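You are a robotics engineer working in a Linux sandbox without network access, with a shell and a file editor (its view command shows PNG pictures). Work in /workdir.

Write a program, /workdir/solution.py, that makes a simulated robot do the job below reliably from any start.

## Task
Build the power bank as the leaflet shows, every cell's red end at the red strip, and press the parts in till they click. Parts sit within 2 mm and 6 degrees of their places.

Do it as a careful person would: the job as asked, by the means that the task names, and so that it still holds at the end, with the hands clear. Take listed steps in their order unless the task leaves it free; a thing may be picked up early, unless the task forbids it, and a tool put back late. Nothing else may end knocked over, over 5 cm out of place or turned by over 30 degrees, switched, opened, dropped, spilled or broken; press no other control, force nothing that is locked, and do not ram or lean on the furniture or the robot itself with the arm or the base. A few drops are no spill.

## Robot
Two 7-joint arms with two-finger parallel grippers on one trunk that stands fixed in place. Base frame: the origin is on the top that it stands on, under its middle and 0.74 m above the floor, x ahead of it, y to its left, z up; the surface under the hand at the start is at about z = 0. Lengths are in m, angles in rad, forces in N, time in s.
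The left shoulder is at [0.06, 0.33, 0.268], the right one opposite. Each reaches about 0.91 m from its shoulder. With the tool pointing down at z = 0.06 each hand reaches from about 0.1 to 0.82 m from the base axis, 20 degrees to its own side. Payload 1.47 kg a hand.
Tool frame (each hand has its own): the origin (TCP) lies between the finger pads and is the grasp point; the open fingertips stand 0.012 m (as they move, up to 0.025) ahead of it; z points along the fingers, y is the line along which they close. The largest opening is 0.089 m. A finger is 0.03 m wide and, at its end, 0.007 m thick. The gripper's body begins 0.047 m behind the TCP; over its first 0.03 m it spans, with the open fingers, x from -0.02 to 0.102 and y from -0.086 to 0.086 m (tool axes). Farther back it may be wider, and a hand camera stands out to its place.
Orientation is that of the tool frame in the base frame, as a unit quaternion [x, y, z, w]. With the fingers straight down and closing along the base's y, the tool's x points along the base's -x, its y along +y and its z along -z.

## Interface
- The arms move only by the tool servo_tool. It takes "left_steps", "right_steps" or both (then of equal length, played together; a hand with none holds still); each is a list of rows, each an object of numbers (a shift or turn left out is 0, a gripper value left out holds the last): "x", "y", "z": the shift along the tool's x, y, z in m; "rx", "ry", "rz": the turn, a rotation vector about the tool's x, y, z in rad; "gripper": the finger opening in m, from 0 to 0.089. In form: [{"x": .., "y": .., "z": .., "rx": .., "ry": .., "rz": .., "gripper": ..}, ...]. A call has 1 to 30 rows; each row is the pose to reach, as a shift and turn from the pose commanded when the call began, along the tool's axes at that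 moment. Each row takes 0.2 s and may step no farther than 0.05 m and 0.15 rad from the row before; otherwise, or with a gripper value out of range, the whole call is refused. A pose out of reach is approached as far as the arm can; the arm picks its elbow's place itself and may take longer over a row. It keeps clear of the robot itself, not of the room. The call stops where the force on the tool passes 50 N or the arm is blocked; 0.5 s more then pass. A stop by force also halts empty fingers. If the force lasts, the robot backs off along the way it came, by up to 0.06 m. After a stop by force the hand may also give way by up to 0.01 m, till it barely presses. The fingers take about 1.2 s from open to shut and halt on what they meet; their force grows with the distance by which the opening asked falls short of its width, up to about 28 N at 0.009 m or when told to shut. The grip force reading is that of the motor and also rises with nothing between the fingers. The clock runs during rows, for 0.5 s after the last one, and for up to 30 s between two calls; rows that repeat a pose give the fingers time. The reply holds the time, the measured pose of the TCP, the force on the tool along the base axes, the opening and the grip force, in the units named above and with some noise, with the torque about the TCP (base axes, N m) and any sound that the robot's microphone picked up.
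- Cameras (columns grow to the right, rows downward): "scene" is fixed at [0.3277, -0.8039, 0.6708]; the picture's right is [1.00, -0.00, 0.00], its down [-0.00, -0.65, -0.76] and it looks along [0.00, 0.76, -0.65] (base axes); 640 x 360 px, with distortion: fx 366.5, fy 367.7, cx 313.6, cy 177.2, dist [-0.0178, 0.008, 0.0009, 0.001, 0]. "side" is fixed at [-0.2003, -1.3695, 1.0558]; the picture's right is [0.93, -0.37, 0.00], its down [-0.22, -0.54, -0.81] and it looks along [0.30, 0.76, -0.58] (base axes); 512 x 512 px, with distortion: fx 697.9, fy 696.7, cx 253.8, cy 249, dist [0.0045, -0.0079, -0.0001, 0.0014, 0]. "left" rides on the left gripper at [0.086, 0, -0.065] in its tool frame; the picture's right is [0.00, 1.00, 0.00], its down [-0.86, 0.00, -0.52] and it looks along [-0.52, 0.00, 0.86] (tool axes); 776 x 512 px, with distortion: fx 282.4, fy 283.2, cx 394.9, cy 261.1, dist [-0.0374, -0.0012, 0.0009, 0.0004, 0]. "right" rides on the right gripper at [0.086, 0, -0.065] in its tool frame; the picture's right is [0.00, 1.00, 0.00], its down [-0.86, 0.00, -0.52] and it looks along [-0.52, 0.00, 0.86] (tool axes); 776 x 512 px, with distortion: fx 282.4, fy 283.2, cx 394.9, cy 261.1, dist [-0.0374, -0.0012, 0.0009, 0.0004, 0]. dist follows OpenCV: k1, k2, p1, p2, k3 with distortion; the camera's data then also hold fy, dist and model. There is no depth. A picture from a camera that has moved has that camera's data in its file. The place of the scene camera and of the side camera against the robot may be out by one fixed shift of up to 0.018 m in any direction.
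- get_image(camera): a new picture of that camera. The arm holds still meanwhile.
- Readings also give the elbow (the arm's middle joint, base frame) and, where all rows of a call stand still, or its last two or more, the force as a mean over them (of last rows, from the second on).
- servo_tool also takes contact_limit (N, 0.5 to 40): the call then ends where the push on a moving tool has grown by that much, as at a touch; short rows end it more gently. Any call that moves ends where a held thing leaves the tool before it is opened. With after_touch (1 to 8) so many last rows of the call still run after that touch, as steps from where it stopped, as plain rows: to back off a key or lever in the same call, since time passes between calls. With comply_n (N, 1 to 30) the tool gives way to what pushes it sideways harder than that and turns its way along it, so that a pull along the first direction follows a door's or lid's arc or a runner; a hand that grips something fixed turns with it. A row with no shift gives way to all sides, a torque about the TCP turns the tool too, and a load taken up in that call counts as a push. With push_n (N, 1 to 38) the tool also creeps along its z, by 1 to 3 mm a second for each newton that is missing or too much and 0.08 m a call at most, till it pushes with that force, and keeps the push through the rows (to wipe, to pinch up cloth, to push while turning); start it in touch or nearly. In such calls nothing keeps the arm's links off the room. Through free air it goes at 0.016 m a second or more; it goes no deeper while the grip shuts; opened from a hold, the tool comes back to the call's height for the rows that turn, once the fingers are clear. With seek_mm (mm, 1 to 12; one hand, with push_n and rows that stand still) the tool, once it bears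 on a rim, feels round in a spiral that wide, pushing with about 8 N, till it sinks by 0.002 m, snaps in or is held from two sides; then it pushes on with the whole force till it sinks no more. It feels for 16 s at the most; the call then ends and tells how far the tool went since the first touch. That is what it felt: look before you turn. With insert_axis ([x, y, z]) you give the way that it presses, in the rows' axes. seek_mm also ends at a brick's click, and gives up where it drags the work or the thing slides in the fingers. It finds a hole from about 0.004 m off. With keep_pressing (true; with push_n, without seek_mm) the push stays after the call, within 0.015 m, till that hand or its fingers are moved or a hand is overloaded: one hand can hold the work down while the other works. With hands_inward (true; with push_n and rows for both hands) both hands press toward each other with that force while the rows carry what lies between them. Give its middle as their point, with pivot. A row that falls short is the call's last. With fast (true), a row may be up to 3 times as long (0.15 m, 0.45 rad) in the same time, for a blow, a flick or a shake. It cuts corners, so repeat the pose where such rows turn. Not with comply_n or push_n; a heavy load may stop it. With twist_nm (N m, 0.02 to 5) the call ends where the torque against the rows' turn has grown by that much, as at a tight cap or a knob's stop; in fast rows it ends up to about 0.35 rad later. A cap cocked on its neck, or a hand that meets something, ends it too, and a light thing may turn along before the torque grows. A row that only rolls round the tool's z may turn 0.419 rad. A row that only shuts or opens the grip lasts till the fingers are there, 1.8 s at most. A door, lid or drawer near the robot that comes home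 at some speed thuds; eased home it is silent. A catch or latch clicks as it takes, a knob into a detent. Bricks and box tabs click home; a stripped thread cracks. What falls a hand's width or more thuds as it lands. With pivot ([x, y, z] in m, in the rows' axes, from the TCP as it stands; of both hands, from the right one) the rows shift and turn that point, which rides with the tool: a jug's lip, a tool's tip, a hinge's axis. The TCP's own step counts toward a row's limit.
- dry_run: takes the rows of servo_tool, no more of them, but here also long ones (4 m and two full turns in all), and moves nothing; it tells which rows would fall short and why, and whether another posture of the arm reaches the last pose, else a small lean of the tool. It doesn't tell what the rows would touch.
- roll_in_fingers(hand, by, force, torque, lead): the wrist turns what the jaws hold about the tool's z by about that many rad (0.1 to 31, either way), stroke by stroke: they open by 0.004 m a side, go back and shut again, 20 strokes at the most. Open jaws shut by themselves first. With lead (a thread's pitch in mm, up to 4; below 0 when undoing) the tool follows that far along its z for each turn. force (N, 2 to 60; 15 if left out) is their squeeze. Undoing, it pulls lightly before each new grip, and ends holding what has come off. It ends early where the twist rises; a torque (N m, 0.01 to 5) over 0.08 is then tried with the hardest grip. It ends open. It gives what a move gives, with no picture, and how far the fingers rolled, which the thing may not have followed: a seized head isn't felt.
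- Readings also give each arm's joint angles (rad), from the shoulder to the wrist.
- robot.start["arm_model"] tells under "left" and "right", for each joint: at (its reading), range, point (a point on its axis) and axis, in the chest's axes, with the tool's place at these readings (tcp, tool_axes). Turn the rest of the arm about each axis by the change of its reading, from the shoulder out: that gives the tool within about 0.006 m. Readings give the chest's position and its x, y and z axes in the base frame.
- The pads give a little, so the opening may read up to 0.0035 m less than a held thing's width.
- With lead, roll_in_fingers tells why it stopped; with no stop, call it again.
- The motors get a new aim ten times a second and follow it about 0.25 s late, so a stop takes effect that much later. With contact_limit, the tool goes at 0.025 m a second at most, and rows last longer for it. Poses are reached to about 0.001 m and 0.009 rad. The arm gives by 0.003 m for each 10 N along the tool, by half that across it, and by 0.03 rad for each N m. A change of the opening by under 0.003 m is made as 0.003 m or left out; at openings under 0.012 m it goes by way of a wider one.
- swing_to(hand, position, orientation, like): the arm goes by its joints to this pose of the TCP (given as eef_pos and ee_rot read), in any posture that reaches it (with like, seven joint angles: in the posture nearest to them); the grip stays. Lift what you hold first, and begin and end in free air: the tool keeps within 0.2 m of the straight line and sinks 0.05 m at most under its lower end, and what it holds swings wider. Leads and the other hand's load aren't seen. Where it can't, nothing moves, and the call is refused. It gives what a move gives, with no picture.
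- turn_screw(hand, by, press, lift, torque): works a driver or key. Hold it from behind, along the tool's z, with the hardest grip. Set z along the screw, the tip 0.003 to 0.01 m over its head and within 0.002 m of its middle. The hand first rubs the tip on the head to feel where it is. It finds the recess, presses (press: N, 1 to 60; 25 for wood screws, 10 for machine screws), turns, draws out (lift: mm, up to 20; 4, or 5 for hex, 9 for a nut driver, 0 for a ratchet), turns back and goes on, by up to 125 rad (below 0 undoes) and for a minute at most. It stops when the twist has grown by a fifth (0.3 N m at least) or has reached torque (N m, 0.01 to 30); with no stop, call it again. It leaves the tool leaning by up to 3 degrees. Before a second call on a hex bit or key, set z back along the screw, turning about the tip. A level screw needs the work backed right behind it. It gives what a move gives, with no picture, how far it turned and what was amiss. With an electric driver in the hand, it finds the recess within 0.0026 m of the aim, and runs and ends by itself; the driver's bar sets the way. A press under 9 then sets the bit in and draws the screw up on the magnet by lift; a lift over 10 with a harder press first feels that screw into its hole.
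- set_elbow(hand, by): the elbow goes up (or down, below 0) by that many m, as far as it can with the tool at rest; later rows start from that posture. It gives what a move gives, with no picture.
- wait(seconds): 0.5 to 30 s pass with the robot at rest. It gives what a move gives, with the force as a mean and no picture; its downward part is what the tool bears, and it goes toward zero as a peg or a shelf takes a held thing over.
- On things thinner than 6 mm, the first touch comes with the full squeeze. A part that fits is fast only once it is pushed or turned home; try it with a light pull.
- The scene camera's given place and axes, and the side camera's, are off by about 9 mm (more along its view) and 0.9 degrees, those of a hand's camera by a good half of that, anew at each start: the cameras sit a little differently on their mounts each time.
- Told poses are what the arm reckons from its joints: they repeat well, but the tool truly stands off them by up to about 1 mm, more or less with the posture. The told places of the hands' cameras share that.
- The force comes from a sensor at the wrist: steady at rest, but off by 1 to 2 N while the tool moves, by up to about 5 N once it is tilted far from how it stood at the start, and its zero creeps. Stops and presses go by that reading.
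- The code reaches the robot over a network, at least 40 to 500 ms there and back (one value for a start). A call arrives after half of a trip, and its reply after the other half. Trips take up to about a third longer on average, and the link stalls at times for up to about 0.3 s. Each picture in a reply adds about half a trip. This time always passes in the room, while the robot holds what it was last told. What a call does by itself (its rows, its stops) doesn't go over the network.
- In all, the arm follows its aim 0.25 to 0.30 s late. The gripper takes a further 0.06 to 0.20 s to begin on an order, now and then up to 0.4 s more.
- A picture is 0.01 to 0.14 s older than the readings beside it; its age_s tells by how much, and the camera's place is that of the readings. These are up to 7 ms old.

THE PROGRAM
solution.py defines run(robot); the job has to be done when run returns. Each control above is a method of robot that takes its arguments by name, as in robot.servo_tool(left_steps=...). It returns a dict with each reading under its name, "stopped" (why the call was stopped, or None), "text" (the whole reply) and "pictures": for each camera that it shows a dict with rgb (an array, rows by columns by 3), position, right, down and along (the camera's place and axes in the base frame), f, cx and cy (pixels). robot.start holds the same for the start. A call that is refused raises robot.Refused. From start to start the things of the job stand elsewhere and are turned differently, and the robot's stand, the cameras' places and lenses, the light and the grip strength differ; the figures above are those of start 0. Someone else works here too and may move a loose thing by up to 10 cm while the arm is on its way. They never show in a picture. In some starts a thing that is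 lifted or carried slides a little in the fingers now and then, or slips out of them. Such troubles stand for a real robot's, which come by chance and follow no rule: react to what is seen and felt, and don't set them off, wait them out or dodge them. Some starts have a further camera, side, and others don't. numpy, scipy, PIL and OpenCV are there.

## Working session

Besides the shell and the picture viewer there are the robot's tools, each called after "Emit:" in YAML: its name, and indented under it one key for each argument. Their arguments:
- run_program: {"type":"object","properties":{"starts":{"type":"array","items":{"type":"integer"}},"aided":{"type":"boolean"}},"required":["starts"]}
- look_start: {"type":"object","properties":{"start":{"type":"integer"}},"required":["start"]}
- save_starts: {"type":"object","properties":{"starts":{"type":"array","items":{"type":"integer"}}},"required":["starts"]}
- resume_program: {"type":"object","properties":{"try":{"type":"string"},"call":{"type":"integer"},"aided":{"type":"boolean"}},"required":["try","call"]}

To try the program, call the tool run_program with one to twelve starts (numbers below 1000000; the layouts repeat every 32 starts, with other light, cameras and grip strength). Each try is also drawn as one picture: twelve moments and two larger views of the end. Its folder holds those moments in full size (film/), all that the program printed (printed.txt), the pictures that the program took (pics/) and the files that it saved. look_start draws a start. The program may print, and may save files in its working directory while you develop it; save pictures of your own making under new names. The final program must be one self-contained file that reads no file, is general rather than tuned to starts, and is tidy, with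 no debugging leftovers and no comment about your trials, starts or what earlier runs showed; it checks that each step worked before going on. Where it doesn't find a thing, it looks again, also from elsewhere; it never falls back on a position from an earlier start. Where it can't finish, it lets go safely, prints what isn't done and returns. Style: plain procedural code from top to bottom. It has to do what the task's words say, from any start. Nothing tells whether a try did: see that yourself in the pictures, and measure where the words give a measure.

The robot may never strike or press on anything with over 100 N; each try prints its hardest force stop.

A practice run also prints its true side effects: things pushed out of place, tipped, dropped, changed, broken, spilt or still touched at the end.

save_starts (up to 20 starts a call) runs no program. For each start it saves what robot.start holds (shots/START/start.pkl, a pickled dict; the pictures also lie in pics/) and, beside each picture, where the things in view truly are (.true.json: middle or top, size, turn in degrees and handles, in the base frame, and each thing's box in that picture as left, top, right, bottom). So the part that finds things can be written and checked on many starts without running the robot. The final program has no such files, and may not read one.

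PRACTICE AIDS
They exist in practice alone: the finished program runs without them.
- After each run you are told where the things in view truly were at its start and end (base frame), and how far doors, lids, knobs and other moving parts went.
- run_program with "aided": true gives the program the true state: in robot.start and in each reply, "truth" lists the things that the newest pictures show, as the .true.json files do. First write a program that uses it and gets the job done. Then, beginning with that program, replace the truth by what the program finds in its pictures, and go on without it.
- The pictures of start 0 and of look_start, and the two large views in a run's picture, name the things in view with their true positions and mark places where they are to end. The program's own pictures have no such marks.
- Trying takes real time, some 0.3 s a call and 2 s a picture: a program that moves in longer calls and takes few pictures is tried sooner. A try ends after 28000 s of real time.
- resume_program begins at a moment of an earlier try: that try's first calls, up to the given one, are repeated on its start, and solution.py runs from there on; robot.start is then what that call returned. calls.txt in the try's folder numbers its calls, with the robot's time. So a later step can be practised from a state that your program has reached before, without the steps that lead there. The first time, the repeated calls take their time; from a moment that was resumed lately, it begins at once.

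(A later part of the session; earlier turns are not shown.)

Emit:
run_program:
  starts: [0,7,17,15,18,21,24,29,2,9]
  aided: true

```text
start 0: the program ran to its end; ended at 471 s after 260 calls; force stops 0; side effects: pb plus is still touched; picture: runs/035_start0/film.png
truly, at the start (base frame, m): red contact strip middle [0.443, 0.28, 0.013], turned -90.0 degrees; white contact strip middle [0.403, 0.28, 0.013], turned -90.0 degrees; orange port plate middle [0.27, -0.45, 0.014], turned -78.0 degrees; white torch lens middle [0.242, -0.349, 0.014], turned -78.0 degrees; purple key panel middle [0.253, -0.4, 0.014], turned -78.0 degrees; green round cell middle [0.161, 0.461, 0.009], turned 31.0 degrees; green round cell middle [0.171, 0.411, 0.009], turned 131.0 degrees; green round cell middle [0.336, 0.346, 0.013], turned -10.0 degrees; green round cell middle [0.364, 0.321, 0.013], turned 15.0 degrees; green round cell middle [0.285, 0.263, 0.014], turned 90.0 degrees; green round cell middle [0.285, 0.229, 0.014], turned -90.0 degrees; green round cell middle [0.285, 0.195, 0.014], turned 90.0 degrees; green round cell middle [0.275, 0.142, 0.013], turned -104.0 degrees; blue socket board middle [0.22, -0.246, 0.02], turned -78.0 degrees; charge display middle [0.232, -0.3, 0.014], turned -78.0 degrees; yellow cell bar middle [0.302, -0.331, 0.016], turned -78.0 degrees
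truly, at the end (base frame, m): red contact strip middle [0.354, -0.001, 0.043], turned -90.0 degrees; white contact strip middle [0.403, 0.28, 0.013], turned -90.0 degrees; orange port plate middle [0.27, -0.45, 0.014], turned -78.0 degrees; white torch lens middle [0.242, -0.349, 0.014], turned -78.0 degrees; purple key panel middle [0.253, -0.4, 0.014], turned -78.0 degrees; green round cell middle [0.161, 0.461, 0.009], turned 31.0 degrees; green round cell middle [0.171, 0.411, 0.009], turned 131.0 degrees; green round cell middle [0.336, 0.346, 0.013], turned -10.0 degrees; green round cell middle [0.364, 0.321, 0.013], turned 15.0 degrees; green round cell middle [0.285, 0.263, 0.014], turned 90.0 degrees; green round cell middle [0.285, 0.229, 0.014], turned -90.0 degrees; green round cell middle [0.285, 0.195, 0.014], turned 90.0 degrees; green round cell middle [0.275, 0.142, 0.013], turned -104.0 degrees; blue socket board middle [0.22, -0.246, 0.02], turned -78.0 degrees; charge display middle [0.232, -0.3, 0.014], turned -78.0 degrees; yellow cell bar middle [0.302, -0.331, 0.016], turned -78.0 degrees

start 7: the program ran to its end; ended at 471 s after 280 calls; force stops 0; side effects: pb plus is still touched; picture: runs/035_start7/film.png
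truly, at the start (base frame, m): red contact strip middle [0.476, 0.271, 0.013], turned -90.0 degrees; white contact strip middle [0.436, 0.271, 0.013], turned -90.0 degrees; orange port plate middle [0.281, -0.428, 0.014], turned -98.0 degrees; white torch lens middle [0.288, -0.323, 0.014], turned -98.0 degrees; purple key panel middle [0.281, -0.374, 0.014], turned -98.0 degrees; green round cell middle [0.212, 0.328, 0.009], turned 63.0 degrees; green round cell middle [0.222, 0.299, 0.011], turned -98.0 degrees; green round cell middle [0.334, 0.295, 0.016], turned -109.0 degrees; green round cell middle [0.397, 0.253, 0.013], turned -172.0 degrees; green round cell middle [0.318, 0.253, 0.014], turned 90.0 degrees; green round cell middle [0.292, 0.173, 0.015], turned -116.0 degrees; green round cell middle [0.203, 0.197, 0.009], turned 123.0 degrees; green round cell middle [0.228, 0.065, 0.009], turned -59.0 degrees; blue socket board middle [0.303, -0.219, 0.02], turned -98.0 degrees; charge display middle [0.295, -0.273, 0.014], turned -98.0 degrees; yellow cell bar middle [0.352, -0.327, 0.016], turned -98.0 degrees
truly, at the end (base frame, m): red contact strip middle [0.355, -0.002, 0.041], turned -90.0 degrees; white contact strip middle [0.436, 0.271, 0.013], turned -90.0 degrees; orange port plate middle [0.281, -0.428, 0.014], turned -98.0 degrees; white torch lens middle [0.288, -0.323, 0.014], turned -98.0 degrees; purple key panel middle [0.281, -0.374, 0.014], turned -98.0 degrees; green round cell middle [0.212, 0.328, 0.009], turned 63.0 degrees; green round cell middle [0.222, 0.299, 0.011], turned -98.0 degrees; green round cell middle [0.334, 0.295, 0.016], turned -109.0 degrees; green round cell middle [0.397, 0.253, 0.013], turned -172.0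 degrees; green round cell middle [0.318, 0.253, 0.014], turned 90.0 degrees; green round cell middle [0.292, 0.173, 0.015], turned -116.0 degrees; green round cell middle [0.203, 0.197, 0.009], turned 123.0 degrees; green round cell middle [0.228, 0.065, 0.009], turned -59.0 degrees; blue socket board middle [0.303, -0.219, 0.02], turned -98.0 degrees; charge display middle [0.295, -0.273, 0.014], turned -98.0 degrees; yellow cell bar middle [0.352, -0.327, 0.016], turned -98.0 degrees

start 17: the program ran to its end; ended at 169 s after 91 calls; force stops 0; side effects: none; picture: runs/035_start17/film.png
truly, at the start (base frame, m): red contact strip middle [0.443, 0.08, 0.013], turned -90.0 degrees; white contact strip middle [0.403, 0.08, 0.013], turned -90.0 degrees; orange port plate middle [0.168, -0.657, 0.014], turned -98.0 degrees; white torch lens middle [0.175, -0.552, 0.014], turned -98.0 degrees; purple key panel middle [0.168, -0.604, 0.014], turned -98.0 degrees; green round cell middle [0.4, 0.309, 0.009], turned -61.0 degrees; green round cell middle [0.254, 0.241, 0.011], turned 30.0 degrees; green round cell middle [0.353, 0.165, 0.013], turned 14.0 degrees; green round cell middle [0.285, 0.097, 0.014], turned -90.0 degrees; green round cell middle [0.285, 0.063, 0.014], turned 90.0 degrees; green round cell middle [0.275, -0.003, 0.015], turned 108.0 degrees; green round cell middle [0.149, 0.065, 0.009], turned 26.0 degrees; green round cell middle [0.285, -0.039, 0.014], turned -90.0 degrees; blue socket board middle [0.19, -0.448, 0.02], turned -98.0 degrees; charge display middle [0.182, -0.503, 0.014], turned -98.0 degrees; yellow cell bar middle [0.239, -0.556, 0.016], turned -98.0 degrees
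truly, at the end (base frame, m): red contact strip middle [0.443, 0.08, 0.013], turned -90.0 degrees; white contact strip middle [0.403, 0.08, 0.013], turned -90.0 degrees; orange port plate middle [0.168, -0.657, 0.014], turned -98.0 degrees; white torch lens middle [0.175, -0.552, 0.014], turned -98.0 degrees; purple key panel middle [0.168, -0.604, 0.014], turned -98.0 degrees; green round cell middle [0.4, 0.309, 0.009], turned -61.0 degrees; green round cell middle [0.254, 0.241, 0.011], turned 30.0 degrees; green round cell middle [0.353, 0.165, 0.013], turned 14.0 degrees; green round cell middle [0.285, 0.097, 0.014], turned -90.0 degrees; green round cell middle [0.285, 0.063, 0.014], turned 90.0 degrees; green round cell middle [0.275, -0.003, 0.015], turned 108.0 degrees; green round cell middle [0.149, 0.065, 0.009], turned 26.0 degrees; green round cell middle [0.285, -0.039, 0.014], turned -90.0 degrees; blue socket board middle [0.19, -0.448, 0.02], turned -98.0 degrees; charge display middle [0.182, -0.503, 0.014], turned -98.0 degrees; yellow cell bar middle [0.239, -0.556, 0.016], turned -98.0 degrees

start 15: the program ran to its end; ended at 470 s after 289 calls; force stops 0; side effects: pb plus is still touched; picture: runs/035_start15/film.png
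truly, at the start (base frame, m): red contact strip middle [0.461, 0.329, 0.013], turned -90.0 degrees; white contact strip middle [0.421, 0.329, 0.013], turned -90.0 degrees; orange port plate middle [0.195, -0.418, 0.014], turned -90.0 degrees; white torch lens middle [0.188, -0.313, 0.014], turned -90.0 degrees; purple key panel middle [0.188, -0.365, 0.014], turned -90.0 degrees; green round cell middle [0.188, 0.52, 0.009], turned 159.0 degrees; green round cell middle [0.277, 0.432, 0.013], turned -96.0 degrees; green round cell middle [0.348, 0.419, 0.013], turned 157.0 degrees; green round cell middle [0.303, 0.346, 0.014], turned -90.0 degrees; green round cell middle [0.21, 0.355, 0.011], turned 97.0 degrees; green round cell middle [0.27, 0.224, 0.013], turned -82.0 degrees; green round cell middle [0.166, 0.215, 0.009], turned 137.0 degrees; green round cell middle [0.392, 0.206, 0.013], turned -3.0 degrees; blue socket board middle [0.187, -0.208, 0.02], turned -90.0 degrees; charge display middle [0.187, -0.263, 0.014], turned -90.0 degrees; yellow cell bar middle [0.251, -0.307, 0.016], turned -90.0 degrees
truly, at the end (base frame, m): red contact strip middle [0.355, 0.047, 0.067], turned -90.0 degrees; white contact strip middle [0.421, 0.329, 0.013], turned -90.0 degrees; orange port plate middle [0.195, -0.418, 0.014], turned -90.0 degrees; white torch lens middle [0.188, -0.313, 0.014], turned -90.0 degrees; purple key panel middle [0.188, -0.365, 0.014], turned -90.0 degrees; green round cell middle [0.188, 0.52, 0.009], turned 159.0 degrees; green round cell middle [0.277, 0.432, 0.013], turned -96.0 degrees; green round cell middle [0.348, 0.419, 0.013], turned 157.0 degrees; green round cell middle [0.303, 0.346, 0.014], turned -90.0 degrees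; green round cell middle [0.21, 0.355, 0.011], turned 97.0 degrees; green round cell middle [0.27, 0.224, 0.013], turned -82.0 degrees; green round cell middle [0.166, 0.215, 0.009], turned 137.0 degrees; green round cell middle [0.392, 0.207, 0.013], turned -3.0 degrees; blue socket board middle [0.187, -0.208, 0.02], turned -90.0 degrees; charge display middle [0.187, -0.263, 0.014], turned -90.0 degrees; yellow cell bar middle [0.251, -0.307, 0.016], turned -90.0 degrees

start 18: the program ran to its end; ended at 471 s after 260 calls; force stops 0; side effects: pb plus is still touched; picture: runs/035_start18/film.png
truly, at the start (base frame, m): red contact strip middle [0.469, 0.157, 0.013], turned -96.0 degrees; white contact strip middle [0.43, 0.161, 0.013], turned -96.0 degrees; orange port plate middle [0.201, -0.534, 0.014], turned -87.0 degrees; white torch lens middle [0.188, -0.429, 0.014], turned -87.0 degrees; purple key panel middle [0.191, -0.481, 0.014], turned -87.0 degrees; green round cell middle [0.344, 0.371, 0.009], turned 126.0 degrees; green round cell middle [0.321, 0.258, 0.014], turned 84.0 degrees; green round cell middle [0.131, 0.184, 0.009], turned 121.0 degrees; green round cell middle [0.314, 0.19, 0.014], turned -96.0 degrees; green round cell middle [0.37, 0.171, 0.013], turned 2.0 degrees; green round cell middle [0.307, 0.123, 0.014], turned -96.0 degrees; green round cell middle [0.308, 0.04, 0.015], turned -18.0 degrees; green round cell middle [0.399, 0.015, 0.009], turned -96.0 degrees; blue socket board middle [0.182, -0.325, 0.02], turned -87.0 degrees; charge display middle [0.186, -0.38, 0.014], turned -87.0 degrees; yellow cell bar middle [0.251, -0.421, 0.016], turned -87.0 degrees
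truly, at the end (base frame, m): red contact strip middle [0.355, -0.101, 0.04], turned -90.0 degrees; white contact strip middle [0.43, 0.161, 0.013], turned -96.0 degrees; orange port plate middle [0.201, -0.534, 0.014], turned -87.0 degrees; white torch lens middle [0.188, -0.429, 0.014], turned -87.0 degrees; purple key panel middle [0.191, -0.481, 0.014], turned -87.0 degrees; green round cell middle [0.344, 0.371, 0.009], turned 126.0 degrees; green round cell middle [0.321, 0.258, 0.014], turned 84.0 degrees; green round cell middle [0.131, 0.184, 0.009], turned 121.0 degrees; green round cell middle [0.314, 0.19, 0.014], turned -96.0 degrees; green round cell middle [0.37, 0.171, 0.013], turned 2.0 degrees; green round cell middle [0.307, 0.123, 0.014], turned -96.0 degrees; green round cell middle [0.308, 0.04, 0.015], turned -17.0 degrees; green round cell middle [0.399, 0.015, 0.009], turned -96.0 degrees; blue socket board middle [0.182, -0.325, 0.02], turned -87.0 degrees; charge display middle [0.186, -0.38, 0.014], turned -87.0 degrees; yellow cell bar middle [0.251, -0.421, 0.016], turned -87.0 degrees

start 21: the program ran to its end; ended at 471 s after 259 calls; force stops 0; side effects: pb plus is still touched; picture: runs/035_start21/film.png
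truly, at the start (base frame, m): red contact strip middle [0.443, 0.08, 0.013], turned -90.0 degrees; white contact strip middle [0.403, 0.08, 0.013], turned -90.0 degrees; orange port plate middle [0.233, -0.643, 0.014], turned -100.0 degrees; white torch lens middle [0.243, -0.538, 0.014], turned -100.0 degrees; purple key panel middle [0.235, -0.59, 0.014], turned -100.0 degrees; green round cell middle [0.099, 0.171, 0.009], turned 151.0 degrees; green round cell middle [0.18, 0.264, 0.009], turned -2.0 degrees; green round cell middle [0.285, 0.131, 0.014], turned -90.0 degrees; green round cell middle [0.356, 0.128, 0.013], turned -169.0 degrees; green round cell middle [0.285, 0.063, 0.014], turned 90.0 degrees; green round cell middle [0.285, 0.029, 0.014], turned -90.0 degrees; green round cell middle [0.147, 0.016, 0.009], turned -168.0 degrees; green round cell middle [0.285, -0.039, 0.014], turned -90.0 degrees; blue socket board middle [0.261, -0.435, 0.02], turned -100.0 degrees; charge display middle [0.252, -0.489, 0.014], turned -100.0 degrees; yellow cell bar middle [0.306, -0.544, 0.016], turned -100.0 degrees
truly, at the end (base frame, m): red contact strip middle [0.355, -0.2, 0.044], turned -90.0 degrees; white contact strip middle [0.403, 0.08, 0.013], turned -90.0 degrees; orange port plate middle [0.233, -0.643, 0.014], turned -100.0 degrees; white torch lens middle [0.243, -0.538, 0.014], turned -100.0 degrees; purple key panel middle [0.235, -0.59, 0.014], turned -100.0 degrees; green round cell middle [0.099, 0.171, 0.009], turned 151.0 degrees; green round cell middle [0.18, 0.264, 0.009], turned -2.0 degrees; green round cell middle [0.285, 0.131, 0.014], turned -90.0 degrees; green round cell middle [0.354, 0.128, 0.013], turned -169.0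 degrees; green round cell middle [0.285, 0.063, 0.014], turned 90.0 degrees; green round cell middle [0.285, 0.029, 0.014], turned -90.0 degrees; green round cell middle [0.147, 0.016, 0.009], turned -168.0 degrees; green round cell middle [0.285, -0.039, 0.014], turned -90.0 degrees; blue socket board middle [0.261, -0.435, 0.02], turned -100.0 degrees; charge display middle [0.252, -0.489, 0.014], turned -100.0 degrees; yellow cell bar middle [0.306, -0.544, 0.016], turned -100.0 degrees

start 24: the program ran to its end; ended at 470 s after 253 calls; force stops 0; side effects: pb plus is still touched; picture: runs/035_start24/film.png
truly, at the start (base frame, m): red contact strip middle [0.493, 0.593, 0.013], turned -97.0 degrees; white contact strip middle [0.454, 0.597, 0.013], turned -97.0 degrees; orange port plate middle [0.148, -0.124, 0.014], turned -106.0 degrees; white torch lens middle [0.17, -0.021, 0.014], turned -106.0 degrees; purple key panel middle [0.156, -0.071, 0.014], turned -106.0 degrees; green round cell middle [0.35, 0.729, 0.014], turned -97.0 degrees; green round cell middle [0.254, 0.729, 0.011], turned 60.0 degrees; green round cell middle [0.33, 0.68, 0.014], turned -106.0 degrees; green round cell middle [0.348, 0.592, 0.013], turned 84.0 degrees; green round cell middle [0.199, 0.593, 0.009], turned -12.0 degrees; green round cell middle [0.33, 0.56, 0.014], turned -97.0 degrees; green round cell middle [0.117, 0.443, 0.009], turned 75.0 degrees; green round cell middle [0.202, 0.328, 0.009], turned -102.0 degrees; blue socket board middle [0.199, 0.079, 0.02], turned -106.0 degrees; charge display middle [0.184, 0.027, 0.014], turned -106.0 degrees; yellow cell bar middle [0.232, -0.034, 0.016], turned -106.0 degrees
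truly, at the end (base frame, m): red contact strip middle [0.352, 0.298, 0.039], turned -90.0 degrees; white contact strip middle [0.453, 0.597, 0.013], turned -97.0 degrees; orange port plate middle [0.148, -0.124, 0.014], turned -106.0 degrees; white torch lens middle [0.17, -0.021, 0.014], turned -106.0 degrees; purple key panel middle [0.156, -0.071, 0.014], turned -106.0 degrees; green round cell middle [0.35, 0.729, 0.014], turned -97.0 degrees; green round cell middle [0.253, 0.727, 0.011], turned 60.0 degrees; green round cell middle [0.33, 0.68, 0.014], turned -106.0 degrees; green round cell middle [0.348, 0.592, 0.013], turned 84.0 degrees; green round cell middle [0.199, 0.593, 0.009], turned -12.0 degrees; green round cell middle [0.33, 0.56, 0.014], turned -97.0 degrees; green round cell middle [0.117, 0.443, 0.009], turned 75.0 degrees; green round cell middle [0.202, 0.328, 0.009], turned -102.0 degrees; blue socket board middle [0.199, 0.079, 0.02], turned -106.0 degrees; charge display middle [0.184, 0.027, 0.014], turned -106.0 degrees; yellow cell bar middle [0.232, -0.034, 0.016], turned -106.0 degrees

start 29: the program ran to its end; ended at 470 s after 275 calls; force stops 0; side effects: pb plus is still touched; picture: runs/035_start29/film.png
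truly, at the start (base frame, m): red contact strip middle [0.47, 0.075, 0.013], turned -89.0 degrees; white contact strip middle [0.43, 0.074, 0.013], turned -89.0 degrees; orange port plate middle [0.208, -0.607, 0.014], turned -107.0 degrees; white torch lens middle [0.232, -0.504, 0.014], turned -107.0 degrees; purple key panel middle [0.217, -0.554, 0.014], turned -107.0 degrees; green round cell middle [0.225, 0.319, 0.009], turned -120.0 degrees; green round cell middle [0.112, 0.179, 0.009], turned -101.0 degrees; green round cell middle [0.098, 0.096, 0.009], turned -179.0 degrees; green round cell middle [0.312, 0.088, 0.014], turned -89.0 degrees; green round cell middle [0.313, 0.054, 0.014], turned 91.0 degrees; green round cell middle [0.314, 0.02, 0.014], turned -89.0 degrees; green round cell middle [0.186, -0.061, 0.009], turned -108.0 degrees; green round cell middle [0.288, -0.04, 0.015], turned -28.0 degrees; blue socket board middle [0.262, -0.404, 0.02], turned -107.0 degrees; charge display middle [0.246, -0.457, 0.014], turned -107.0 degrees; yellow cell bar middle [0.293, -0.518, 0.016], turned -107.0 degrees
truly, at the end (base frame, m): red contact strip middle [0.355, -0.202, 0.028], turned -90.0 degrees; white contact strip middle [0.43, 0.074, 0.013], turned -89.0 degrees; orange port plate middle [0.208, -0.607, 0.014], turned -107.0 degrees; white torch lens middle [0.232, -0.504, 0.014], turned -107.0 degrees; purple key panel middle [0.217, -0.554, 0.014], turned -107.0 degrees; green round cell middle [0.225, 0.319, 0.009], turned -120.0 degrees; green round cell middle [0.112, 0.179, 0.009], turned -101.0 degrees; green round cell middle [0.098, 0.096, 0.009], turned -179.0 degrees; green round cell middle [0.312, 0.088, 0.014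], turned -89.0 degrees; green round cell middle [0.313, 0.054, 0.014], turned 91.0 degrees; green round cell middle [0.314, 0.02, 0.014], turned -89.0 degrees; green round cell middle [0.186, -0.061, 0.009], turned -108.0 degrees; green round cell middle [0.288, -0.04, 0.015], turned -28.0 degrees; blue socket board middle [0.262, -0.404, 0.02], turned -107.0 degrees; charge display middle [0.246, -0.457, 0.014], turned -107.0 degrees; yellow cell bar middle [0.293, -0.518, 0.016], turned -107.0 degrees

start 2: the program ran to its end; ended at 472 s after 268 calls; force stops 0; side effects: pb plus is still touched; picture: runs/035_start2/film.png
truly, at the start (base frame, m): red contact strip middle [0.47, 0.262, 0.013], turned -98.0 degrees; white contact strip middle [0.43, 0.267, 0.013], turned -98.0 degrees; orange port plate middle [0.315, -0.483, 0.014], turned -70.0 degrees; white torch lens middle [0.273, -0.387, 0.014], turned -70.0 degrees; purple key panel middle [0.291, -0.436, 0.014], turned -70.0 degrees; green round cell middle [0.344, 0.398, 0.016], turned 20.0 degrees; green round cell middle [0.2, 0.393, 0.009], turned 42.0 degrees; green round cell middle [0.32, 0.334, 0.014], turned -98.0 degrees; green round cell middle [0.316, 0.3, 0.014], turned -98.0 degrees; green round cell middle [0.311, 0.267, 0.014], turned 82.0 degrees; green round cell middle [0.232, 0.276, 0.009], turned -177.0 degrees; green round cell middle [0.302, 0.199, 0.014], turned 82.0 degrees; green round cell middle [0.169, 0.21, 0.009], turned -85.0 degrees; blue socket board middle [0.237, -0.289, 0.02], turned -70.0 degrees; charge display middle [0.256, -0.34, 0.014], turned -70.0 degrees; yellow cell bar middle [0.33, -0.361, 0.016], turned -70.0 degrees
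truly, at the end (base frame, m): red contact strip middle [0.355, -0.001, 0.031], turned -90.0 degrees; white contact strip middle [0.43, 0.267, 0.013], turned -98.0 degrees; orange port plate middle [0.315, -0.483, 0.014], turned -70.0 degrees; white torch lens middle [0.273, -0.387, 0.014], turned -70.0 degrees; purple key panel middle [0.291, -0.436, 0.014], turned -70.0 degrees; green round cell middle [0.344, 0.398, 0.016], turned 20.0 degrees; green round cell middle [0.2, 0.393, 0.009], turned 42.0 degrees; green round cell middle [0.32, 0.334, 0.014], turned -98.0 degrees; green round cell middle [0.316, 0.3, 0.014], turned -98.0 degrees; green round cell middle [0.311, 0.267, 0.014], turned 82.0 degrees; green round cell middle [0.232, 0.276, 0.009], turned -177.0 degrees; green round cell middle [0.302, 0.199, 0.014], turned 82.0 degrees; green round cell middle [0.169, 0.21, 0.009], turned -85.0 degrees; blue socket board middle [0.237, -0.289, 0.02], turned -70.0 degrees; charge display middle [0.256, -0.34, 0.014], turned -70.0 degrees; yellow cell bar middle [0.33, -0.361, 0.016], turned -70.0 degrees

start 9: the program ran to its end; ended at 471 s after 251 calls; force stops 0; side effects: pb case is still touched; pb plus is still touched; picture: runs/035_start9/film.png
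truly, at the start (base frame, m): red contact strip middle [0.311, 0.076, 0.013], turned -89.0 degrees; white contact strip middle [0.271, 0.075, 0.013], turned -89.0 degrees; orange port plate middle [0.251, -0.634, 0.014], turned -101.0 degrees; white torch lens middle [0.264, -0.529, 0.014], turned -101.0 degrees; purple key panel middle [0.254, -0.58, 0.014], turned -101.0 degrees; green round cell middle [0.206, 0.24, 0.011], turned -165.0 degrees; green round cell middle [0.114, 0.185, 0.014], turned -119.0 degrees; green round cell middle [0.152, 0.123, 0.014], turned -89.0 degrees; green round cell middle [0.153, 0.089, 0.014], turned -89.0 degrees; green round cell middle [0.154, 0.055, 0.014], turned 91.0 degrees; green round cell middle [0.181, 0.003, 0.014], turned -97.0 degrees; green round cell middle [0.101, -0.056, 0.013], turned 132.0 degrees; green round cell middle [0.211, -0.104, 0.009], turned 113.0 degrees; blue socket board middle [0.285, -0.426, 0.02], turned -101.0 degrees; charge display middle [0.274, -0.48, 0.014], turned -101.0 degrees; yellow cell bar middle [0.327, -0.536, 0.016], turned -101.0 degrees
truly, at the end (base frame, m): red contact strip middle [0.355, -0.202, 0.029], turned -90.0 degrees; white contact strip middle [0.271, 0.075, 0.013], turned -89.0 degrees; orange port plate middle [0.251, -0.634, 0.014], turned -101.0 degrees; white torch lens middle [0.264, -0.529, 0.014], turned -101.0 degrees; purple key panel middle [0.254, -0.58, 0.014], turned -101.0 degrees; green round cell middle [0.206, 0.24, 0.011], turned -165.0 degrees; green round cell middle [0.114, 0.185, 0.014], turned -119.0 degrees; green round cell middle [0.152, 0.123, 0.014], turned -89.0 degrees; green round cell middle [0.153, 0.089, 0.014], turned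 -89.0 degrees; green round cell middle [0.154, 0.055, 0.014], turned 91.0 degrees; green round cell middle [0.181, 0.003, 0.014], turned -97.0 degrees; green round cell middle [0.101, -0.056, 0.013], turned 132.0 degrees; green round cell middle [0.211, -0.104, 0.009], turned 113.0 degrees; blue socket board middle [0.285, -0.426, 0.02], turned -101.0 degrees; charge display middle [0.274, -0.48, 0.014], turned -101.0 degrees; yellow cell bar middle [0.327, -0.536, 0.016], turned -101.0 degrees
```

```bash
cd /workdir && for d in runs/035_*; do echo == $d; grep -h TRIAL $d/notes.txt | sed 's/TRIAL //' | cut -c1-130 | head -12; done; cat runs/035_start17/notes.txt | tail -8; python3 - <<'EOF'
import glob,re,collections
S=collections.defaultdict(list)
for f in glob.glob('/workdir/runs/035_*/notes.txt'):
    for l in open(f):
        m=re.match(r'TRIAL (\d).* k (-?\d+) t (\d+)',l)
        if m: S[m[1]].append((int(m[2]),int(m[3])))
for k,v in sorted(S.items()): print(k,len(v),sorted(collections.Counter(a for a,_ in v).items()),sum(b for _,b in v)/len(v))
EOF
```

```text
== runs/035_start0
0 [ 0.2  0.6 -0.5] k 1 t 7 4.7/0.04 -0.5/0.12
1 [ 0.2  0.6 -0.5] k 1 t 6 2.6/-0.03 -0.1/0.04
2 [ 0.2  0.6 -0.5] k 0 t 4 -0.1/-0.04
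0 [0.7 0.9 0.3] k 2 t 9 8.8/0.01 4.4/-0.29 -0.8/-0.01
1 [0.7 0.9 0.3] k -1 t 20 10.3/-0.01 9.5/-0.30 9.4/-0.32 9.5/-0.30 3.8/-0.00 2.2/0.31 2.1/0.24
2 [0.7 0.9 0.3] k 2 t 8 10.4/-0.05 1.7/-0.00 -0.5/-0.09
0 [-0.8 -0.1  0. ] k 0 t 4 0.3/-0.00
1 [-0.8 -0.1  0. ] k 1 t 6 4.6/0.08 -0.8/-0.03
2 [-0.8 -0.1  0. ] k 1 t 6 4.2/0.07 -0.4/-0.05
0 [-1.3  0.3  0.2] k 1 t 7 5.9/0.11 -0.7/0.07
1 [-1.3  0.3  0.2] k -1 t 20 9.2/-0.03 3.2/0.09 3.0/0.13 3.0/0.15 3.2/0.12 3.0/0.09 3.5/0.11
2 [-1.3  0.3  0.2] k 3 t 11 9.7/-0.07 2.7/0.41 2.5/0.36 -0.5/-0.07
== runs/035_start15
0 [-0.9 -0.4  0.1] k 0 t 4 0.1/-0.03
1 [-0.9 -0.4  0.1] k 1 t 6 3.9/0.08 -0.2/-0.06
2 [-0.9 -0.4  0.1] k 1 t 6 3.7/0.13 -0.4/-0.06
0 [ 0.3 -0.8  0.4] k -1 t 19 5.7/-0.04 4.7/-0.29 4.5/-0.33 4.8/-0.21 4.8/-0.31 5.0/-0.17 4.1/-0.36
1 [ 0.3 -0.8  0.4] k 0 t 3 0.8/0.01
2 [ 0.3 -0.8  0.4] k 1 t 6 4.4/-0.02 -0.4/0.03
0 [-1.2 -0.1  0.3] k 0 t 4 -0.4/0.01
1 [-1.2 -0.1  0.3] k 1 t 6 1.1/-0.01 -0.3/-0.08
2 [-1.2 -0.1  0.3] k 1 t 6 4.9/0.05 -0.3/-0.06
0 [-1.2 -0.2  0.2] k 1 t 6 6.8/-0.01 -0.6/0.01
1 [-1.2 -0.2  0.2] k 1 t 5 5.5/0.06 -0.1/-0.02
2 [-1.2 -0.2  0.2] k 1 t 5 8.1/0.02 -0.0/-0.05
== runs/035_start17
== runs/035_start18
0 [-0.6 -0.7  0.2] k 2 t 9 5.5/0.03 2.0/-0.01 -1.3/0.06
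1 [-0.6 -0.7  0.2] k 0 t 3 0.3/-0.02
2 [-0.6 -0.7  0.2] k 0 t 3 0.5/-0.05
0 [-0.4  0.2 -0.4] k 0 t 4 -0.2/-0.03
1 [-0.4  0.2 -0.4] k 0 t 3 0.3/0.02
2 [-0.4  0.2 -0.4] k 1 t 6 3.4/-0.01 -1.2/-0.06
0 [0.7 0.6 0.4] k 2 t 9 7.9/0.00 2.5/0.04 -1.5/0.06
1 [0.7 0.6 0.4] k 1 t 6 5.5/-0.01 -1.1/-0.02
2 [0.7 0.6 0.4] k 1 t 6 5.5/0.05 -1.2/0.06
0 [ 1.5 -0.5 -0.3] k 6 t 20 5.0/-0.11 4.7/-0.28 4.8/-0.31 4.7/-0.30 3.6/-0.38 4.1/-0.07 0.9/-0.02
1 [ 1.5 -0.5 -0.3] k 3 t 11 6.0/-0.04 6.1/-0.31 1.1/-0.02 -1.2/0.06
2 [ 1.5 -0.5 -0.3] k 1 t 6 5.3/0.00 -0.8/-0.01
== runs/035_start2
0 [-1.4 -0.9  0.3] k 0 t 4 -0.0/0.01
1 [-1.4 -0.9  0.3] k 0 t 3 -0.0/0.01
2 [-1.4 -0.9  0.3] k 1 t 6 3.9/0.06 -0.6/-0.05
0 [-0.3 -0.3 -0.2] k 0 t 4 -1.0/0.02
1 [-0.3 -0.3 -0.2] k 0 t 3 0.2/-0.00
2 [-0.3 -0.3 -0.2] k 0 t 3 -0.5/0.03
0 [-0.6 -0.2 -0.1] k 0 t 4 0.0/-0.01
1 [-0.6 -0.2 -0.1] k 1 t 6 4.6/0.05 -0.8/0.03
2 [-0.6 -0.2 -0.1] k 0 t 4 -0.5/-0.02
0 [ 0.4  0.1 -0.2] k -1 t 21 6.6/-0.08 6.4/-0.30 5.1/-0.33 5.3/-0.21 4.8/-0.30 5.6/-0.15 4.9/-0.30
1 [ 0.4  0.1 -0.2] k 2 t 9 8.1/-0.05 5.8/0.01 -0.4/-0.05
2 [ 0.4  0.1 -0.2] k 0 t 4 -0.8/-0.00
== runs/035_start21
0 [-1.3 -0.  -0.4] k -1 t 20 5.4/0.08 4.9/0.18 5.0/0.09 4.6/0.17 5.3/0.04 4.8/0.24 5.5/0.11
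1 [-1.3 -0.  -0.4] k 1 t 6 3.1/0.06 -0.5/-0.06
2 [-1.3 -0.  -0.4] k 5 t 17 2.0/0.03 -0.5/-0.18 -0.5/-0.23 -0.5/-0.20 -0.5/-0.23 -0.4/-0.16
0 [-0.5  0.5  0.2] k 1 t 7 6.2/0.03 0.9/-0.01
1 [-0.5  0.5  0.2] k 1 t 6 2.9/0.11 -0.5/-0.09
2 [-0.5  0.5  0.2] k 1 t 5 11.5/0.01 0.8/-0.01
0 [ 1.1  0.6 -0.1] k 2 t 9 6.6/-0.07 6.2/-0.36 -0.9/0.01
1 [ 1.1  0.6 -0.1] k 0 t 3 -0.4/0.00
2 [ 1.1  0.6 -0.1] k 0 t 3 0.2/0.01
0 [-0.6 -0.3  0.3] k 0 t 4 -0.4/0.01
1 [-0.6 -0.3  0.3] k 0 t 3 -0.4/0.00
2 [-0.6 -0.3  0.3] k 0 t 3 0.1/0.03
== runs/035_start24
0 [ 1.   0.4 -0.2] k 2 t 8 7.1/-0.13 6.7/-0.39 -0.6/-0.06
1 [ 1.   0.4 -0.2] k 2 t 8 8.1/0.07 2.1/0.01 -0.6/0.07
2 [ 1.   0.4 -0.2] k 3 t 10 11.9/0.01 8.4/-0.06 2.7/0.04 -0.3/0.10
0 [ 1.1  0.5 -0.3] k 3 t 11 6.7/-0.01 5.6/-0.22 2.3/0.08 -0.6/0.16
1 [ 1.1  0.5 -0.3] k -1 t 18 12.1/-0.14 12.4/0.13 12.3/0.16 12.2/0.16 12.4/0.07 12.5/-0.35 11.7/-0.15
2 [ 1.1  0.5 -0.3] k -1 t 18 14.7/-0.13 14.2/-0.17 11.0/-0.11 11.3/0.04 10.8/0.01 10.9/-0.13 10.9/0.11
0 [-0.1 -0.   0.4] k -1 t 18 14.3/-0.05 11.7/0.12 11.7/0.11 12.0/0.03 11.9/0.08 11.7/0.10 11.6/0.21
1 [-0.1 -0.   0.4] k -1 t 18 11.4/0.00 10.4/-0.06 10.3/0.12 10.1/0.02 9.9/0.10 9.8/0.06 10.0/0.00
2 [-0.1 -0.   0.4] k -1 t 18 9.6/-0.00 9.5/-0.07 9.8/-0.04 9.6/-0.09 10.0/-0.06 10.0/-0.07 10.0/0.03
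0 [-1.  -0.4  0.3] k -1 t 18 13.3/-0.06 11.6/0.09 11.4/0.04 11.0/-0.12 10.3/0.13 9.9/-0.03 9.4/0.04
1 [-1.  -0.4  0.3] k -1 t 18 12.0/0.09 9.5/-0.24 9.9/-0.05 9.8/-0.08 9.9/-0.04 10.0/-0.04 10.1/-0.06
2 [-1.  -0.4  0.3] k -1 t 18 10.4/-0.09 9.6/-0.24 10.1/-0.16 9.7/-0.17 10.0/-0.07 9.5/-0.16 9.4/-0.12
== runs/035_start29
0 [-1.   0.2  0.3] k 1 t 6 7.3/0.11 -0.6/-0.06
1 [-1.   0.2  0.3] k 1 t 6 5.3/0.07 -0.2/-0.06
2 [-1.   0.2  0.3] k 1 t 6 4.9/0.04 -0.3/-0.09
0 [-1.5 -0.5 -0.3] k -1 t 19 7.0/0.06 6.1/0.24 6.6/0.07 5.7/0.28 6.9/0.12 5.7/0.13 6.8/0.11
1 [-1.5 -0.5 -0.3] k 1 t 5 7.6/0.06 0.3/-0.03
2 [-1.5 -0.5 -0.3] k 2 t 8 10.9/-0.02 3.6/-0.15 0.6/-0.05
0 [-0.8 -0.6  0.3] k 1 t 6 5.9/0.04 -0.6/0.00
1 [-0.8 -0.6  0.3] k 1 t 6 3.8/0.03 -0.5/-0.10
2 [-0.8 -0.6  0.3] k 1 t 6 2.6/-0.05 -0.3/-0.13
0 [ 1.5 -0.4  0.3] k 2 t 8 8.3/-0.07 7.9/-0.41 -0.4/-0.06
1 [ 1.5 -0.4  0.3] k 2 t 8 9.3/0.01 3.9/-0.00 -0.1/0.01
2 [ 1.5 -0.4  0.3] k 2 t 7 11.0/-0.07 8.7/0.01 -0.0/0.01
== runs/035_start7
0 [ 0.5  0.6 -0.3] k 2 t 8 10.0/-0.02 6.0/-0.17 -0.9/0.02
1 [ 0.5  0.6 -0.3] k 1 t 5 7.4/0.02 -0.4/0.08
2 [ 0.5  0.6 -0.3] k 0 t 3 -0.3/-0.05
0 [0.8 0.4 0.4] k 2 t 8 6.7/-0.12 6.7/-0.28 -0.9/-0.05
1 [0.8 0.4 0.4] k 6 t 18 12.0/0.02 8.1/-0.35 3.6/0.35 3.2/0.42 3.7/0.28 3.3/0.33 -0.8/0.02
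2 [0.8 0.4 0.4] k 2 t 9 3.0/0.04 1.2/0.04 -0.3/0.06
0 [-0.9 -0.3 -0.2] k 0 t 4 -0.2/0.05
1 [-0.9 -0.3 -0.2] k 0 t 4 -0.3/-0.03
2 [-0.9 -0.3 -0.2] k 0 t 3 -0.3/0.02
0 [-0.9  0.4  0.4] k 0 t 4 -0.3/0.00
1 [-0.9  0.4  0.4] k 4 t 14 3.5/0.10 2.8/0.29 2.7/0.24 2.7/0.28 0.7/-0.03
2 [-0.9  0.4  0.4] k 1 t 6 3.3/0.07 -0.5/-0.09
== runs/035_start9
0 [ 0.3  0.1 -0. ] k 3 t 12 9.2/0.09 5.4/-0.22 3.3/0.08 -0.5/0.10
1 [ 0.3  0.1 -0. ] k 0 t 4 0.1/-0.05
2 [ 0.3  0.1 -0. ] k 1 t 6 7.0/-0.02 -0.0/-0.01
0 [ 1.1 -0.1 -0.5] k 1 t 7 5.0/-0.03 -0.3/0.06
1 [ 1.1 -0.1 -0.5] k 0 t 4 0.2/-0.00
2 [ 1.1 -0.1 -0.5] k 0 t 4 -0.0/0.01
0 [ 1.5  0.2 -0.3] k 3 t 13 5.7/-0.04 5.8/-0.33 2.7/-0.04 -0.3/-0.02
1 [ 1.5  0.2 -0.3] k 2 t 9 6.3/0.02 2.8/-0.02 0.2/-0.06
2 [ 1.5  0.2 -0.3] k 3 t 12 8.2/-0.06 7.7/-0.15 1.3/0.03 -0.2/0.04
0 [-1.4  0.6  0.4] k 2 t 10 8.4/0.04 2.5/-0.01 -0.4/-0.08
1 [-1.4  0.6  0.4] k 1 t 6 7.7/0.10 0.2/-0.06
2 [-1.4  0.6  0.4] k 3 t 11 11.2/-0.02 3.7/0.24 3.5/0.04 -0.0/-0.15
case left [20, 18, 15, 9, 16, 18, 18] [ 319.1 -219.2  -90. ]
plan red strip call 73 t107 right cost 21.5 w4 p0  [442.   82.8  21. ] r562 tw-2.4 lean 0.00 0.00
  case 14 [-0.4 -0.   0.6 -0.1] view 22
plan red strip call 78 t153 right cost 21.2 w4 p0  [442.   82.8  21. ] r562 tw-2.4 lean 0.00 0.00
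  close 0.035 [443.9  81.1  20.9] 90 s1.00 true [-1.1  0.9  0.6] 0 tilt 0;
plan red strip call 85 t159 right cost 20.8 w4 p0  [443.9  81.1  20.9] r562 tw-2.4 lean 0.00 0.00
  short [ 0.2  0.2 -0.2] False
!! 91 right  stopped in row 6 (right hand): the held thing left the tool; the commanded pose is now the measured one
0 93 [(-1, 15), (0, 28), (1, 21), (2, 17), (3, 5), (4, 5), (6, 2)] 9.204301075268818
1 91 [(-1, 12), (0, 28), (1, 34), (2, 8), (3, 4), (4, 2), (5, 1), (6, 2)] 7.769230769230769
2 87 [(-1, 8), (0, 25), (1, 31), (2, 14), (3, 6), (5, 2), (6, 1)] 7.390804597701149
```

```bash
cd /workdir && grep -H "TRIAL 2.*k -1" runs/035_*/notes.txt | cut -c1-160; sed -n 1,75p runs/035_start24/notes.txt | cut -c1-140
```

```text
runs/035_start18/notes.txt:TRIAL 2 [1.5 0.8 0.5] k -1 t 19 12.8/-0.09 13.4/-0.19 12.4/-0.27 12.8/-0.13 9.6/-0.18 9.8/-0.08 9.1/0.08
runs/035_start18/notes.txt:TRIAL 2 [0.4 0.3 0.5] k -1 t 19 10.2/-0.08 9.9/-0.12 9.7/-0.17 9.7/-0.15 9.7/-0.18 9.8/-0.17 9.7/-0.18
runs/035_start24/notes.txt:TRIAL 2 [ 1.1  0.5 -0.3] k -1 t 18 14.7/-0.13 14.2/-0.17 11.0/-0.11 11.3/0.04 10.8/0.01 10.9/-0.13 10.9/0.11
runs/035_start24/notes.txt:TRIAL 2 [-0.1 -0.   0.4] k -1 t 18 9.6/-0.00 9.5/-0.07 9.8/-0.04 9.6/-0.09 10.0/-0.06 10.0/-0.07 10.0/0.03
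runs/035_start24/notes.txt:TRIAL 2 [-1.  -0.4  0.3] k -1 t 18 10.4/-0.09 9.6/-0.24 10.1/-0.16 9.7/-0.17 10.0/-0.07 9.5/-0.16 9.4/-0.12
runs/035_start24/notes.txt:TRIAL 2 [-1.3 -0.7  0.3] k -1 t 18 11.3/-0.11 10.8/-0.22 10.7/-0.26 10.5/-0.25 10.7/-0.08 10.4/-0.22 10.4/-0.24
runs/035_start24/notes.txt:TRIAL 2 [ 0.7 -0.7  0.4] k -1 t 18 15.5/-0.19 10.2/-0.26 10.2/-0.30 10.4/-0.22 9.9/-0.39 10.3/-0.33 8.8/-0.23
runs/035_start29/notes.txt:TRIAL 2 [-0.2 -0.4  0.3] k -1 t 19 2.7/0.09 0.1/-0.24 0.1/-0.27 0.0/-0.23 -0.1/-0.19 0.0/-0.33 -0.1/-0.30
case right [20, 18, 17, 14, 18, 20, 18] [321.  278.9 -90.3]
case left [18, 18, 16, 15, 18, 18, 20] [319.2 280.6 -90.1]
plan red strip call 72 t102 left cost 23.2 w4 p0  [492.  590.6  21. ] r505 tw0.9 lean 0.00 0.00
  case 15 [0.2 0.1 0.4 0.1] view 22
plan red strip call 75 t133 left cost 23.1 w4 p0  [492.  590.6  21. ] r505 tw0.9 lean 0.00 0.00
  close 0.035 [492.7 593.7  21. ] 83 s1.00 true [-0.6 -0.3  0.5] -0 tilt 0;
plan red strip call 82 t140 left cost 22.8 w4 p0  [492.7 593.7  21. ] r507 tw0.9 lean 0.00 0.00
  short [-0.2  0.1  0.5] False
  held [ 0.  -0.5  0.2  0.   0.1 -0.1] s0.95 op 4.0 true [0.7 0.8 0.4] 0 tilt 1
  case 10 [-0.3  0.4  0.1 -0. ] view 25
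  in above 7.1 [ 1.2  0.6 11.4 -0.2] call 93
  wall [ 1.5  0.8 11.  -0.2] [-0.3  0.1  3.6] [  2. -34.   6.] 
  wall [ 0.3  0.7  3.7 -0.1] [0.  2.6 2.2] [ 0. -1.  1.] 
TRIAL 0 [ 1.   0.4 -0.2] k 2 t 8 7.1/-0.13 6.7/-0.39 -0.6/-0.06
  in above 8.1 [ 0.8  0.4 12.4 -0.2] call 98
  wall [0.4 0.4 6.4 0.1] [0.5 3.5 0.1] [ 4. -2.  0.] 
  wall [0.4 0.4 3.7 0.1] [0.1 2.3 3.8] [-0.  4. -1.] 
TRIAL 1 [ 1.   0.4 -0.2] k 2 t 8 8.1/0.07 2.1/0.01 -0.6/0.07
  in above 11.9 [ 0.9  1.3 16.2  0.1] call 103
  wall [ 0.4 -0.6 12.7 -0.2] [1.3 0.  1. ] [  3. -10.  10.] 
  wall [ 0.4  0.1  7.  -0.2] [ 0.3  1.  -0.1] [1. 0. 3.] 
  wall [ 0.6  0.1  4.  -0.2] [0.1 2.7 1.3] [10.  6.  2.] 
TRIAL 2 [ 1.   0.4 -0.2] k 3 t 10 11.9/0.01 8.4/-0.06 2.7/0.04 -0.3/0.10
  held [ 0.  -0.2  0.1  0.   0.1  0. ] s1.00 op 4.0 true [ 0.7  0.3 -0.1] 0 tilt 1
  case 11 [ 0.5 -0.1  0.2  0. ] view 26
  in above 6.7 [ 1.   0.8 11.1 -0.1] call 112
  wall [ 1.1  0.5 10.  -0.2] [ 0.4 -0.4  2.2] [  3. -26.   4.] 
  wall [-0.   0.2  6.7 -0.2] [0.3 3.6 0.8] [3. 4. 3.] 
  wall [-0.1  0.6  3.8 -0.2] [-0.2  4.7  2.7] [-3. 12. -1.] 
TRIAL 0 [ 1.1  0.5 -0.3] k 3 t 11 6.7/-0.01 5.6/-0.22 2.3/0.08 -0.6/0.16
  in above 12.1 [ 1.   0.6 16.5 -0.4] call 118
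  wall [ 1.1  1.2 16.8 -0.5] [0.5 0.3 2.6] [ 2. 25. -5.] 
  wall [ 0.7  0.9 16.7 -0.2] [0.3 1.  2.8] [ 5. 28. -1.] 
  wall [ 1.5  0.2 16.6 -0.2] [-0.6  0.1  3.3] [ 2. 28.  4.] 
  wall [ 0.4  0.7 16.8 -0. ] [0.3 2.3 2.7] [ 5. 19.  2.] 
  wall [ 2.5  1.  16.9 -0.2] [ 0.6 -0.9  3.2] [ -3. -23.   1.] 
  wall [ 0.2  0.9 16.1 -0. ] [0.8 3.4 1.1] [-1. -3.  4.] 
TRIAL 1 [ 1.1  0.5 -0.3] k -1 t 18 12.1/-0.14 12.4/0.13 12.3/0.16 12.2/0.16 12.4/0.07 12.5/-0.35 11.7/-0.15
  in above 14.7 [ 1.7  0.6 19.1 -0.2] call 127
  wall [ 0.8  0.2 18.6 -0.2] [-0.8 -0.2  2. ] [ -2. -19.  -6.] 
  wall [ 0.5  1.3 15.4  0. ] [1.4 2.7 1.9] [  8. -13.  10.] 
  wall [ 1.4 -0.1 15.7 -0.2] [0.2 0.3 0.5] [2. 2. 2.] 
  wall [ 0.9  0.2 15.2 -0.1] [1.1 1.  0.8] [-1. -1.  5.] 
  wall [ 1.3  0.7 15.3 -0.2] [ 0.8 -0.8  2.6] [  4. -15.   1.] 
  wall [ 0.2  0.5 15.3 -0.2] [0.1 0.7 0.9] [0. 9. 0.] 
TRIAL 2 [ 1.1  0.5 -0.3] k -1 t 18 14.7/-0.13 14.2/-0.17 11.0/-0.11 11.3/0.04 10.8/0.01 10.9/-0.13 10.9/0.11
  held [-2.7 -0.2 -0.2  0.  -0.2  0. ] s1.00 op 4.0 true [-1.4  0.1  0.7] 0 tilt 1
  case 2 [-0.3  0.4  0.1 -0. ] view 27
  in above 14.3 [ 0.3 -0.6 18.5  0.3] call 139
  wall [-0.2  1.1 15.9  0.1] [1. 0. 2.] [ 3.  6. -7.] 
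  wall [-0.7  0.1 15.9  0.4] [-1.   0.6  1.1] [3. 5. 4.] 
  wall [ 0.2  0.4 16.2  0.3] [ 0.3 -0.2  1.2] [17. -3.  5.] 
  wall [-0.6 -0.2 16.1  0.4] [1.1 0.3 1.1] [4. 2. 4.] 
  wall [-0.2  0.4 15.9  0.3] [ 1.6 -0.2  1.7] [ 4.  4. -1.] 
  wall [-1.1  0.  15.8  0.4] [-0.3  0.7  3.3] [ 0. 15.  3.] 
TRIAL 0 [-0.1 -0.   0.4] k -1 t 18 14.3/-0.05 11.7/0.12 11.7/0.11 12.0/0.03 11.9/0.08 11.7/0.10 11.6/0.21
  in above 11.4 [ 0.2  0.2 15.7  0.3] call 148
  wall [-0.3 -0.3 14.7  0.1] [-0.1  0.3  1. ] [ -1. -10.   0.] 
  wall [-0.6 -0.  14.6  0.3] [ 0.2 -0.1  0.5] [4. 8. 0.] 
  wall [-0.6 -0.7 14.4  0.1] [0.1 0.1 0.6] [ 4. -2. -1.] 
  wall [-0.9  0.3 14.2  0.3] [0.6 0.3 1.5] [ 0.  6. -3.] 
  wall [ 0.6  0.2 14.1  0.1] [ 0.5 -1.1  2.8] [2. 2. 1.] 
  wall [-0.2 -1.2 14.3  0.1] [0.2 0.2 0.3] [ 1. -4.  0.] 
TRIAL 1 [-0.1 -0.   0.4] k -1 t 18 11.4/0.00 10.4/-0.06 10.3/0.12 10.1/0.02 9.9/0.10 9.8/0.06 10.0/0.00
  in above 9.6 [-0.3  0.8 13.9  0.1] call 157
  wall [-0.   0.2 13.8  0.4] [ 0.8 -1.3  2.8] [ 3. -8.  1.] 
  wall [-0.3 -0.8 14.1  0.4] [0.1 0.3 0.5] [ 6. -5.  1.] 
  wall [ 0.6  0.2 13.9  0.4] [1.  0.1 2.7] [  5. -10.   4.] 
  wall [-0.4 -0.3 14.3  0.1] [0.3 0.3 0.7] [ 2. -7.  2.] 
  wall [ 0.  -0.  14.3  0.1] [ 0.7 -1.   0.5] [ 1. -8.  0.] 
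  wall [-0.5  0.5 14.3  0.3] [1.5 2.1 2.3] [7. 2. 3.] 
TRIAL 2 [-0.1 -0.   0.4] k -1 t 18 9.6/-0.00 9.5/-0.07 9.8/-0.04 9.6/-0.09 10.0/-0.06 10.0/-0.07 10.0/0.03
  held [-1.9  0.1 -0.2 -0.  -0.1  0.1] s1.00 op 4.0 true [-0.9  0.5  2. ] -0 tilt 1
  case 2 [-0.5  0.4  0.  -0. ] view 28
  in above 13.3 [-1.4 -0.1 17.3  0.2] call 169
```

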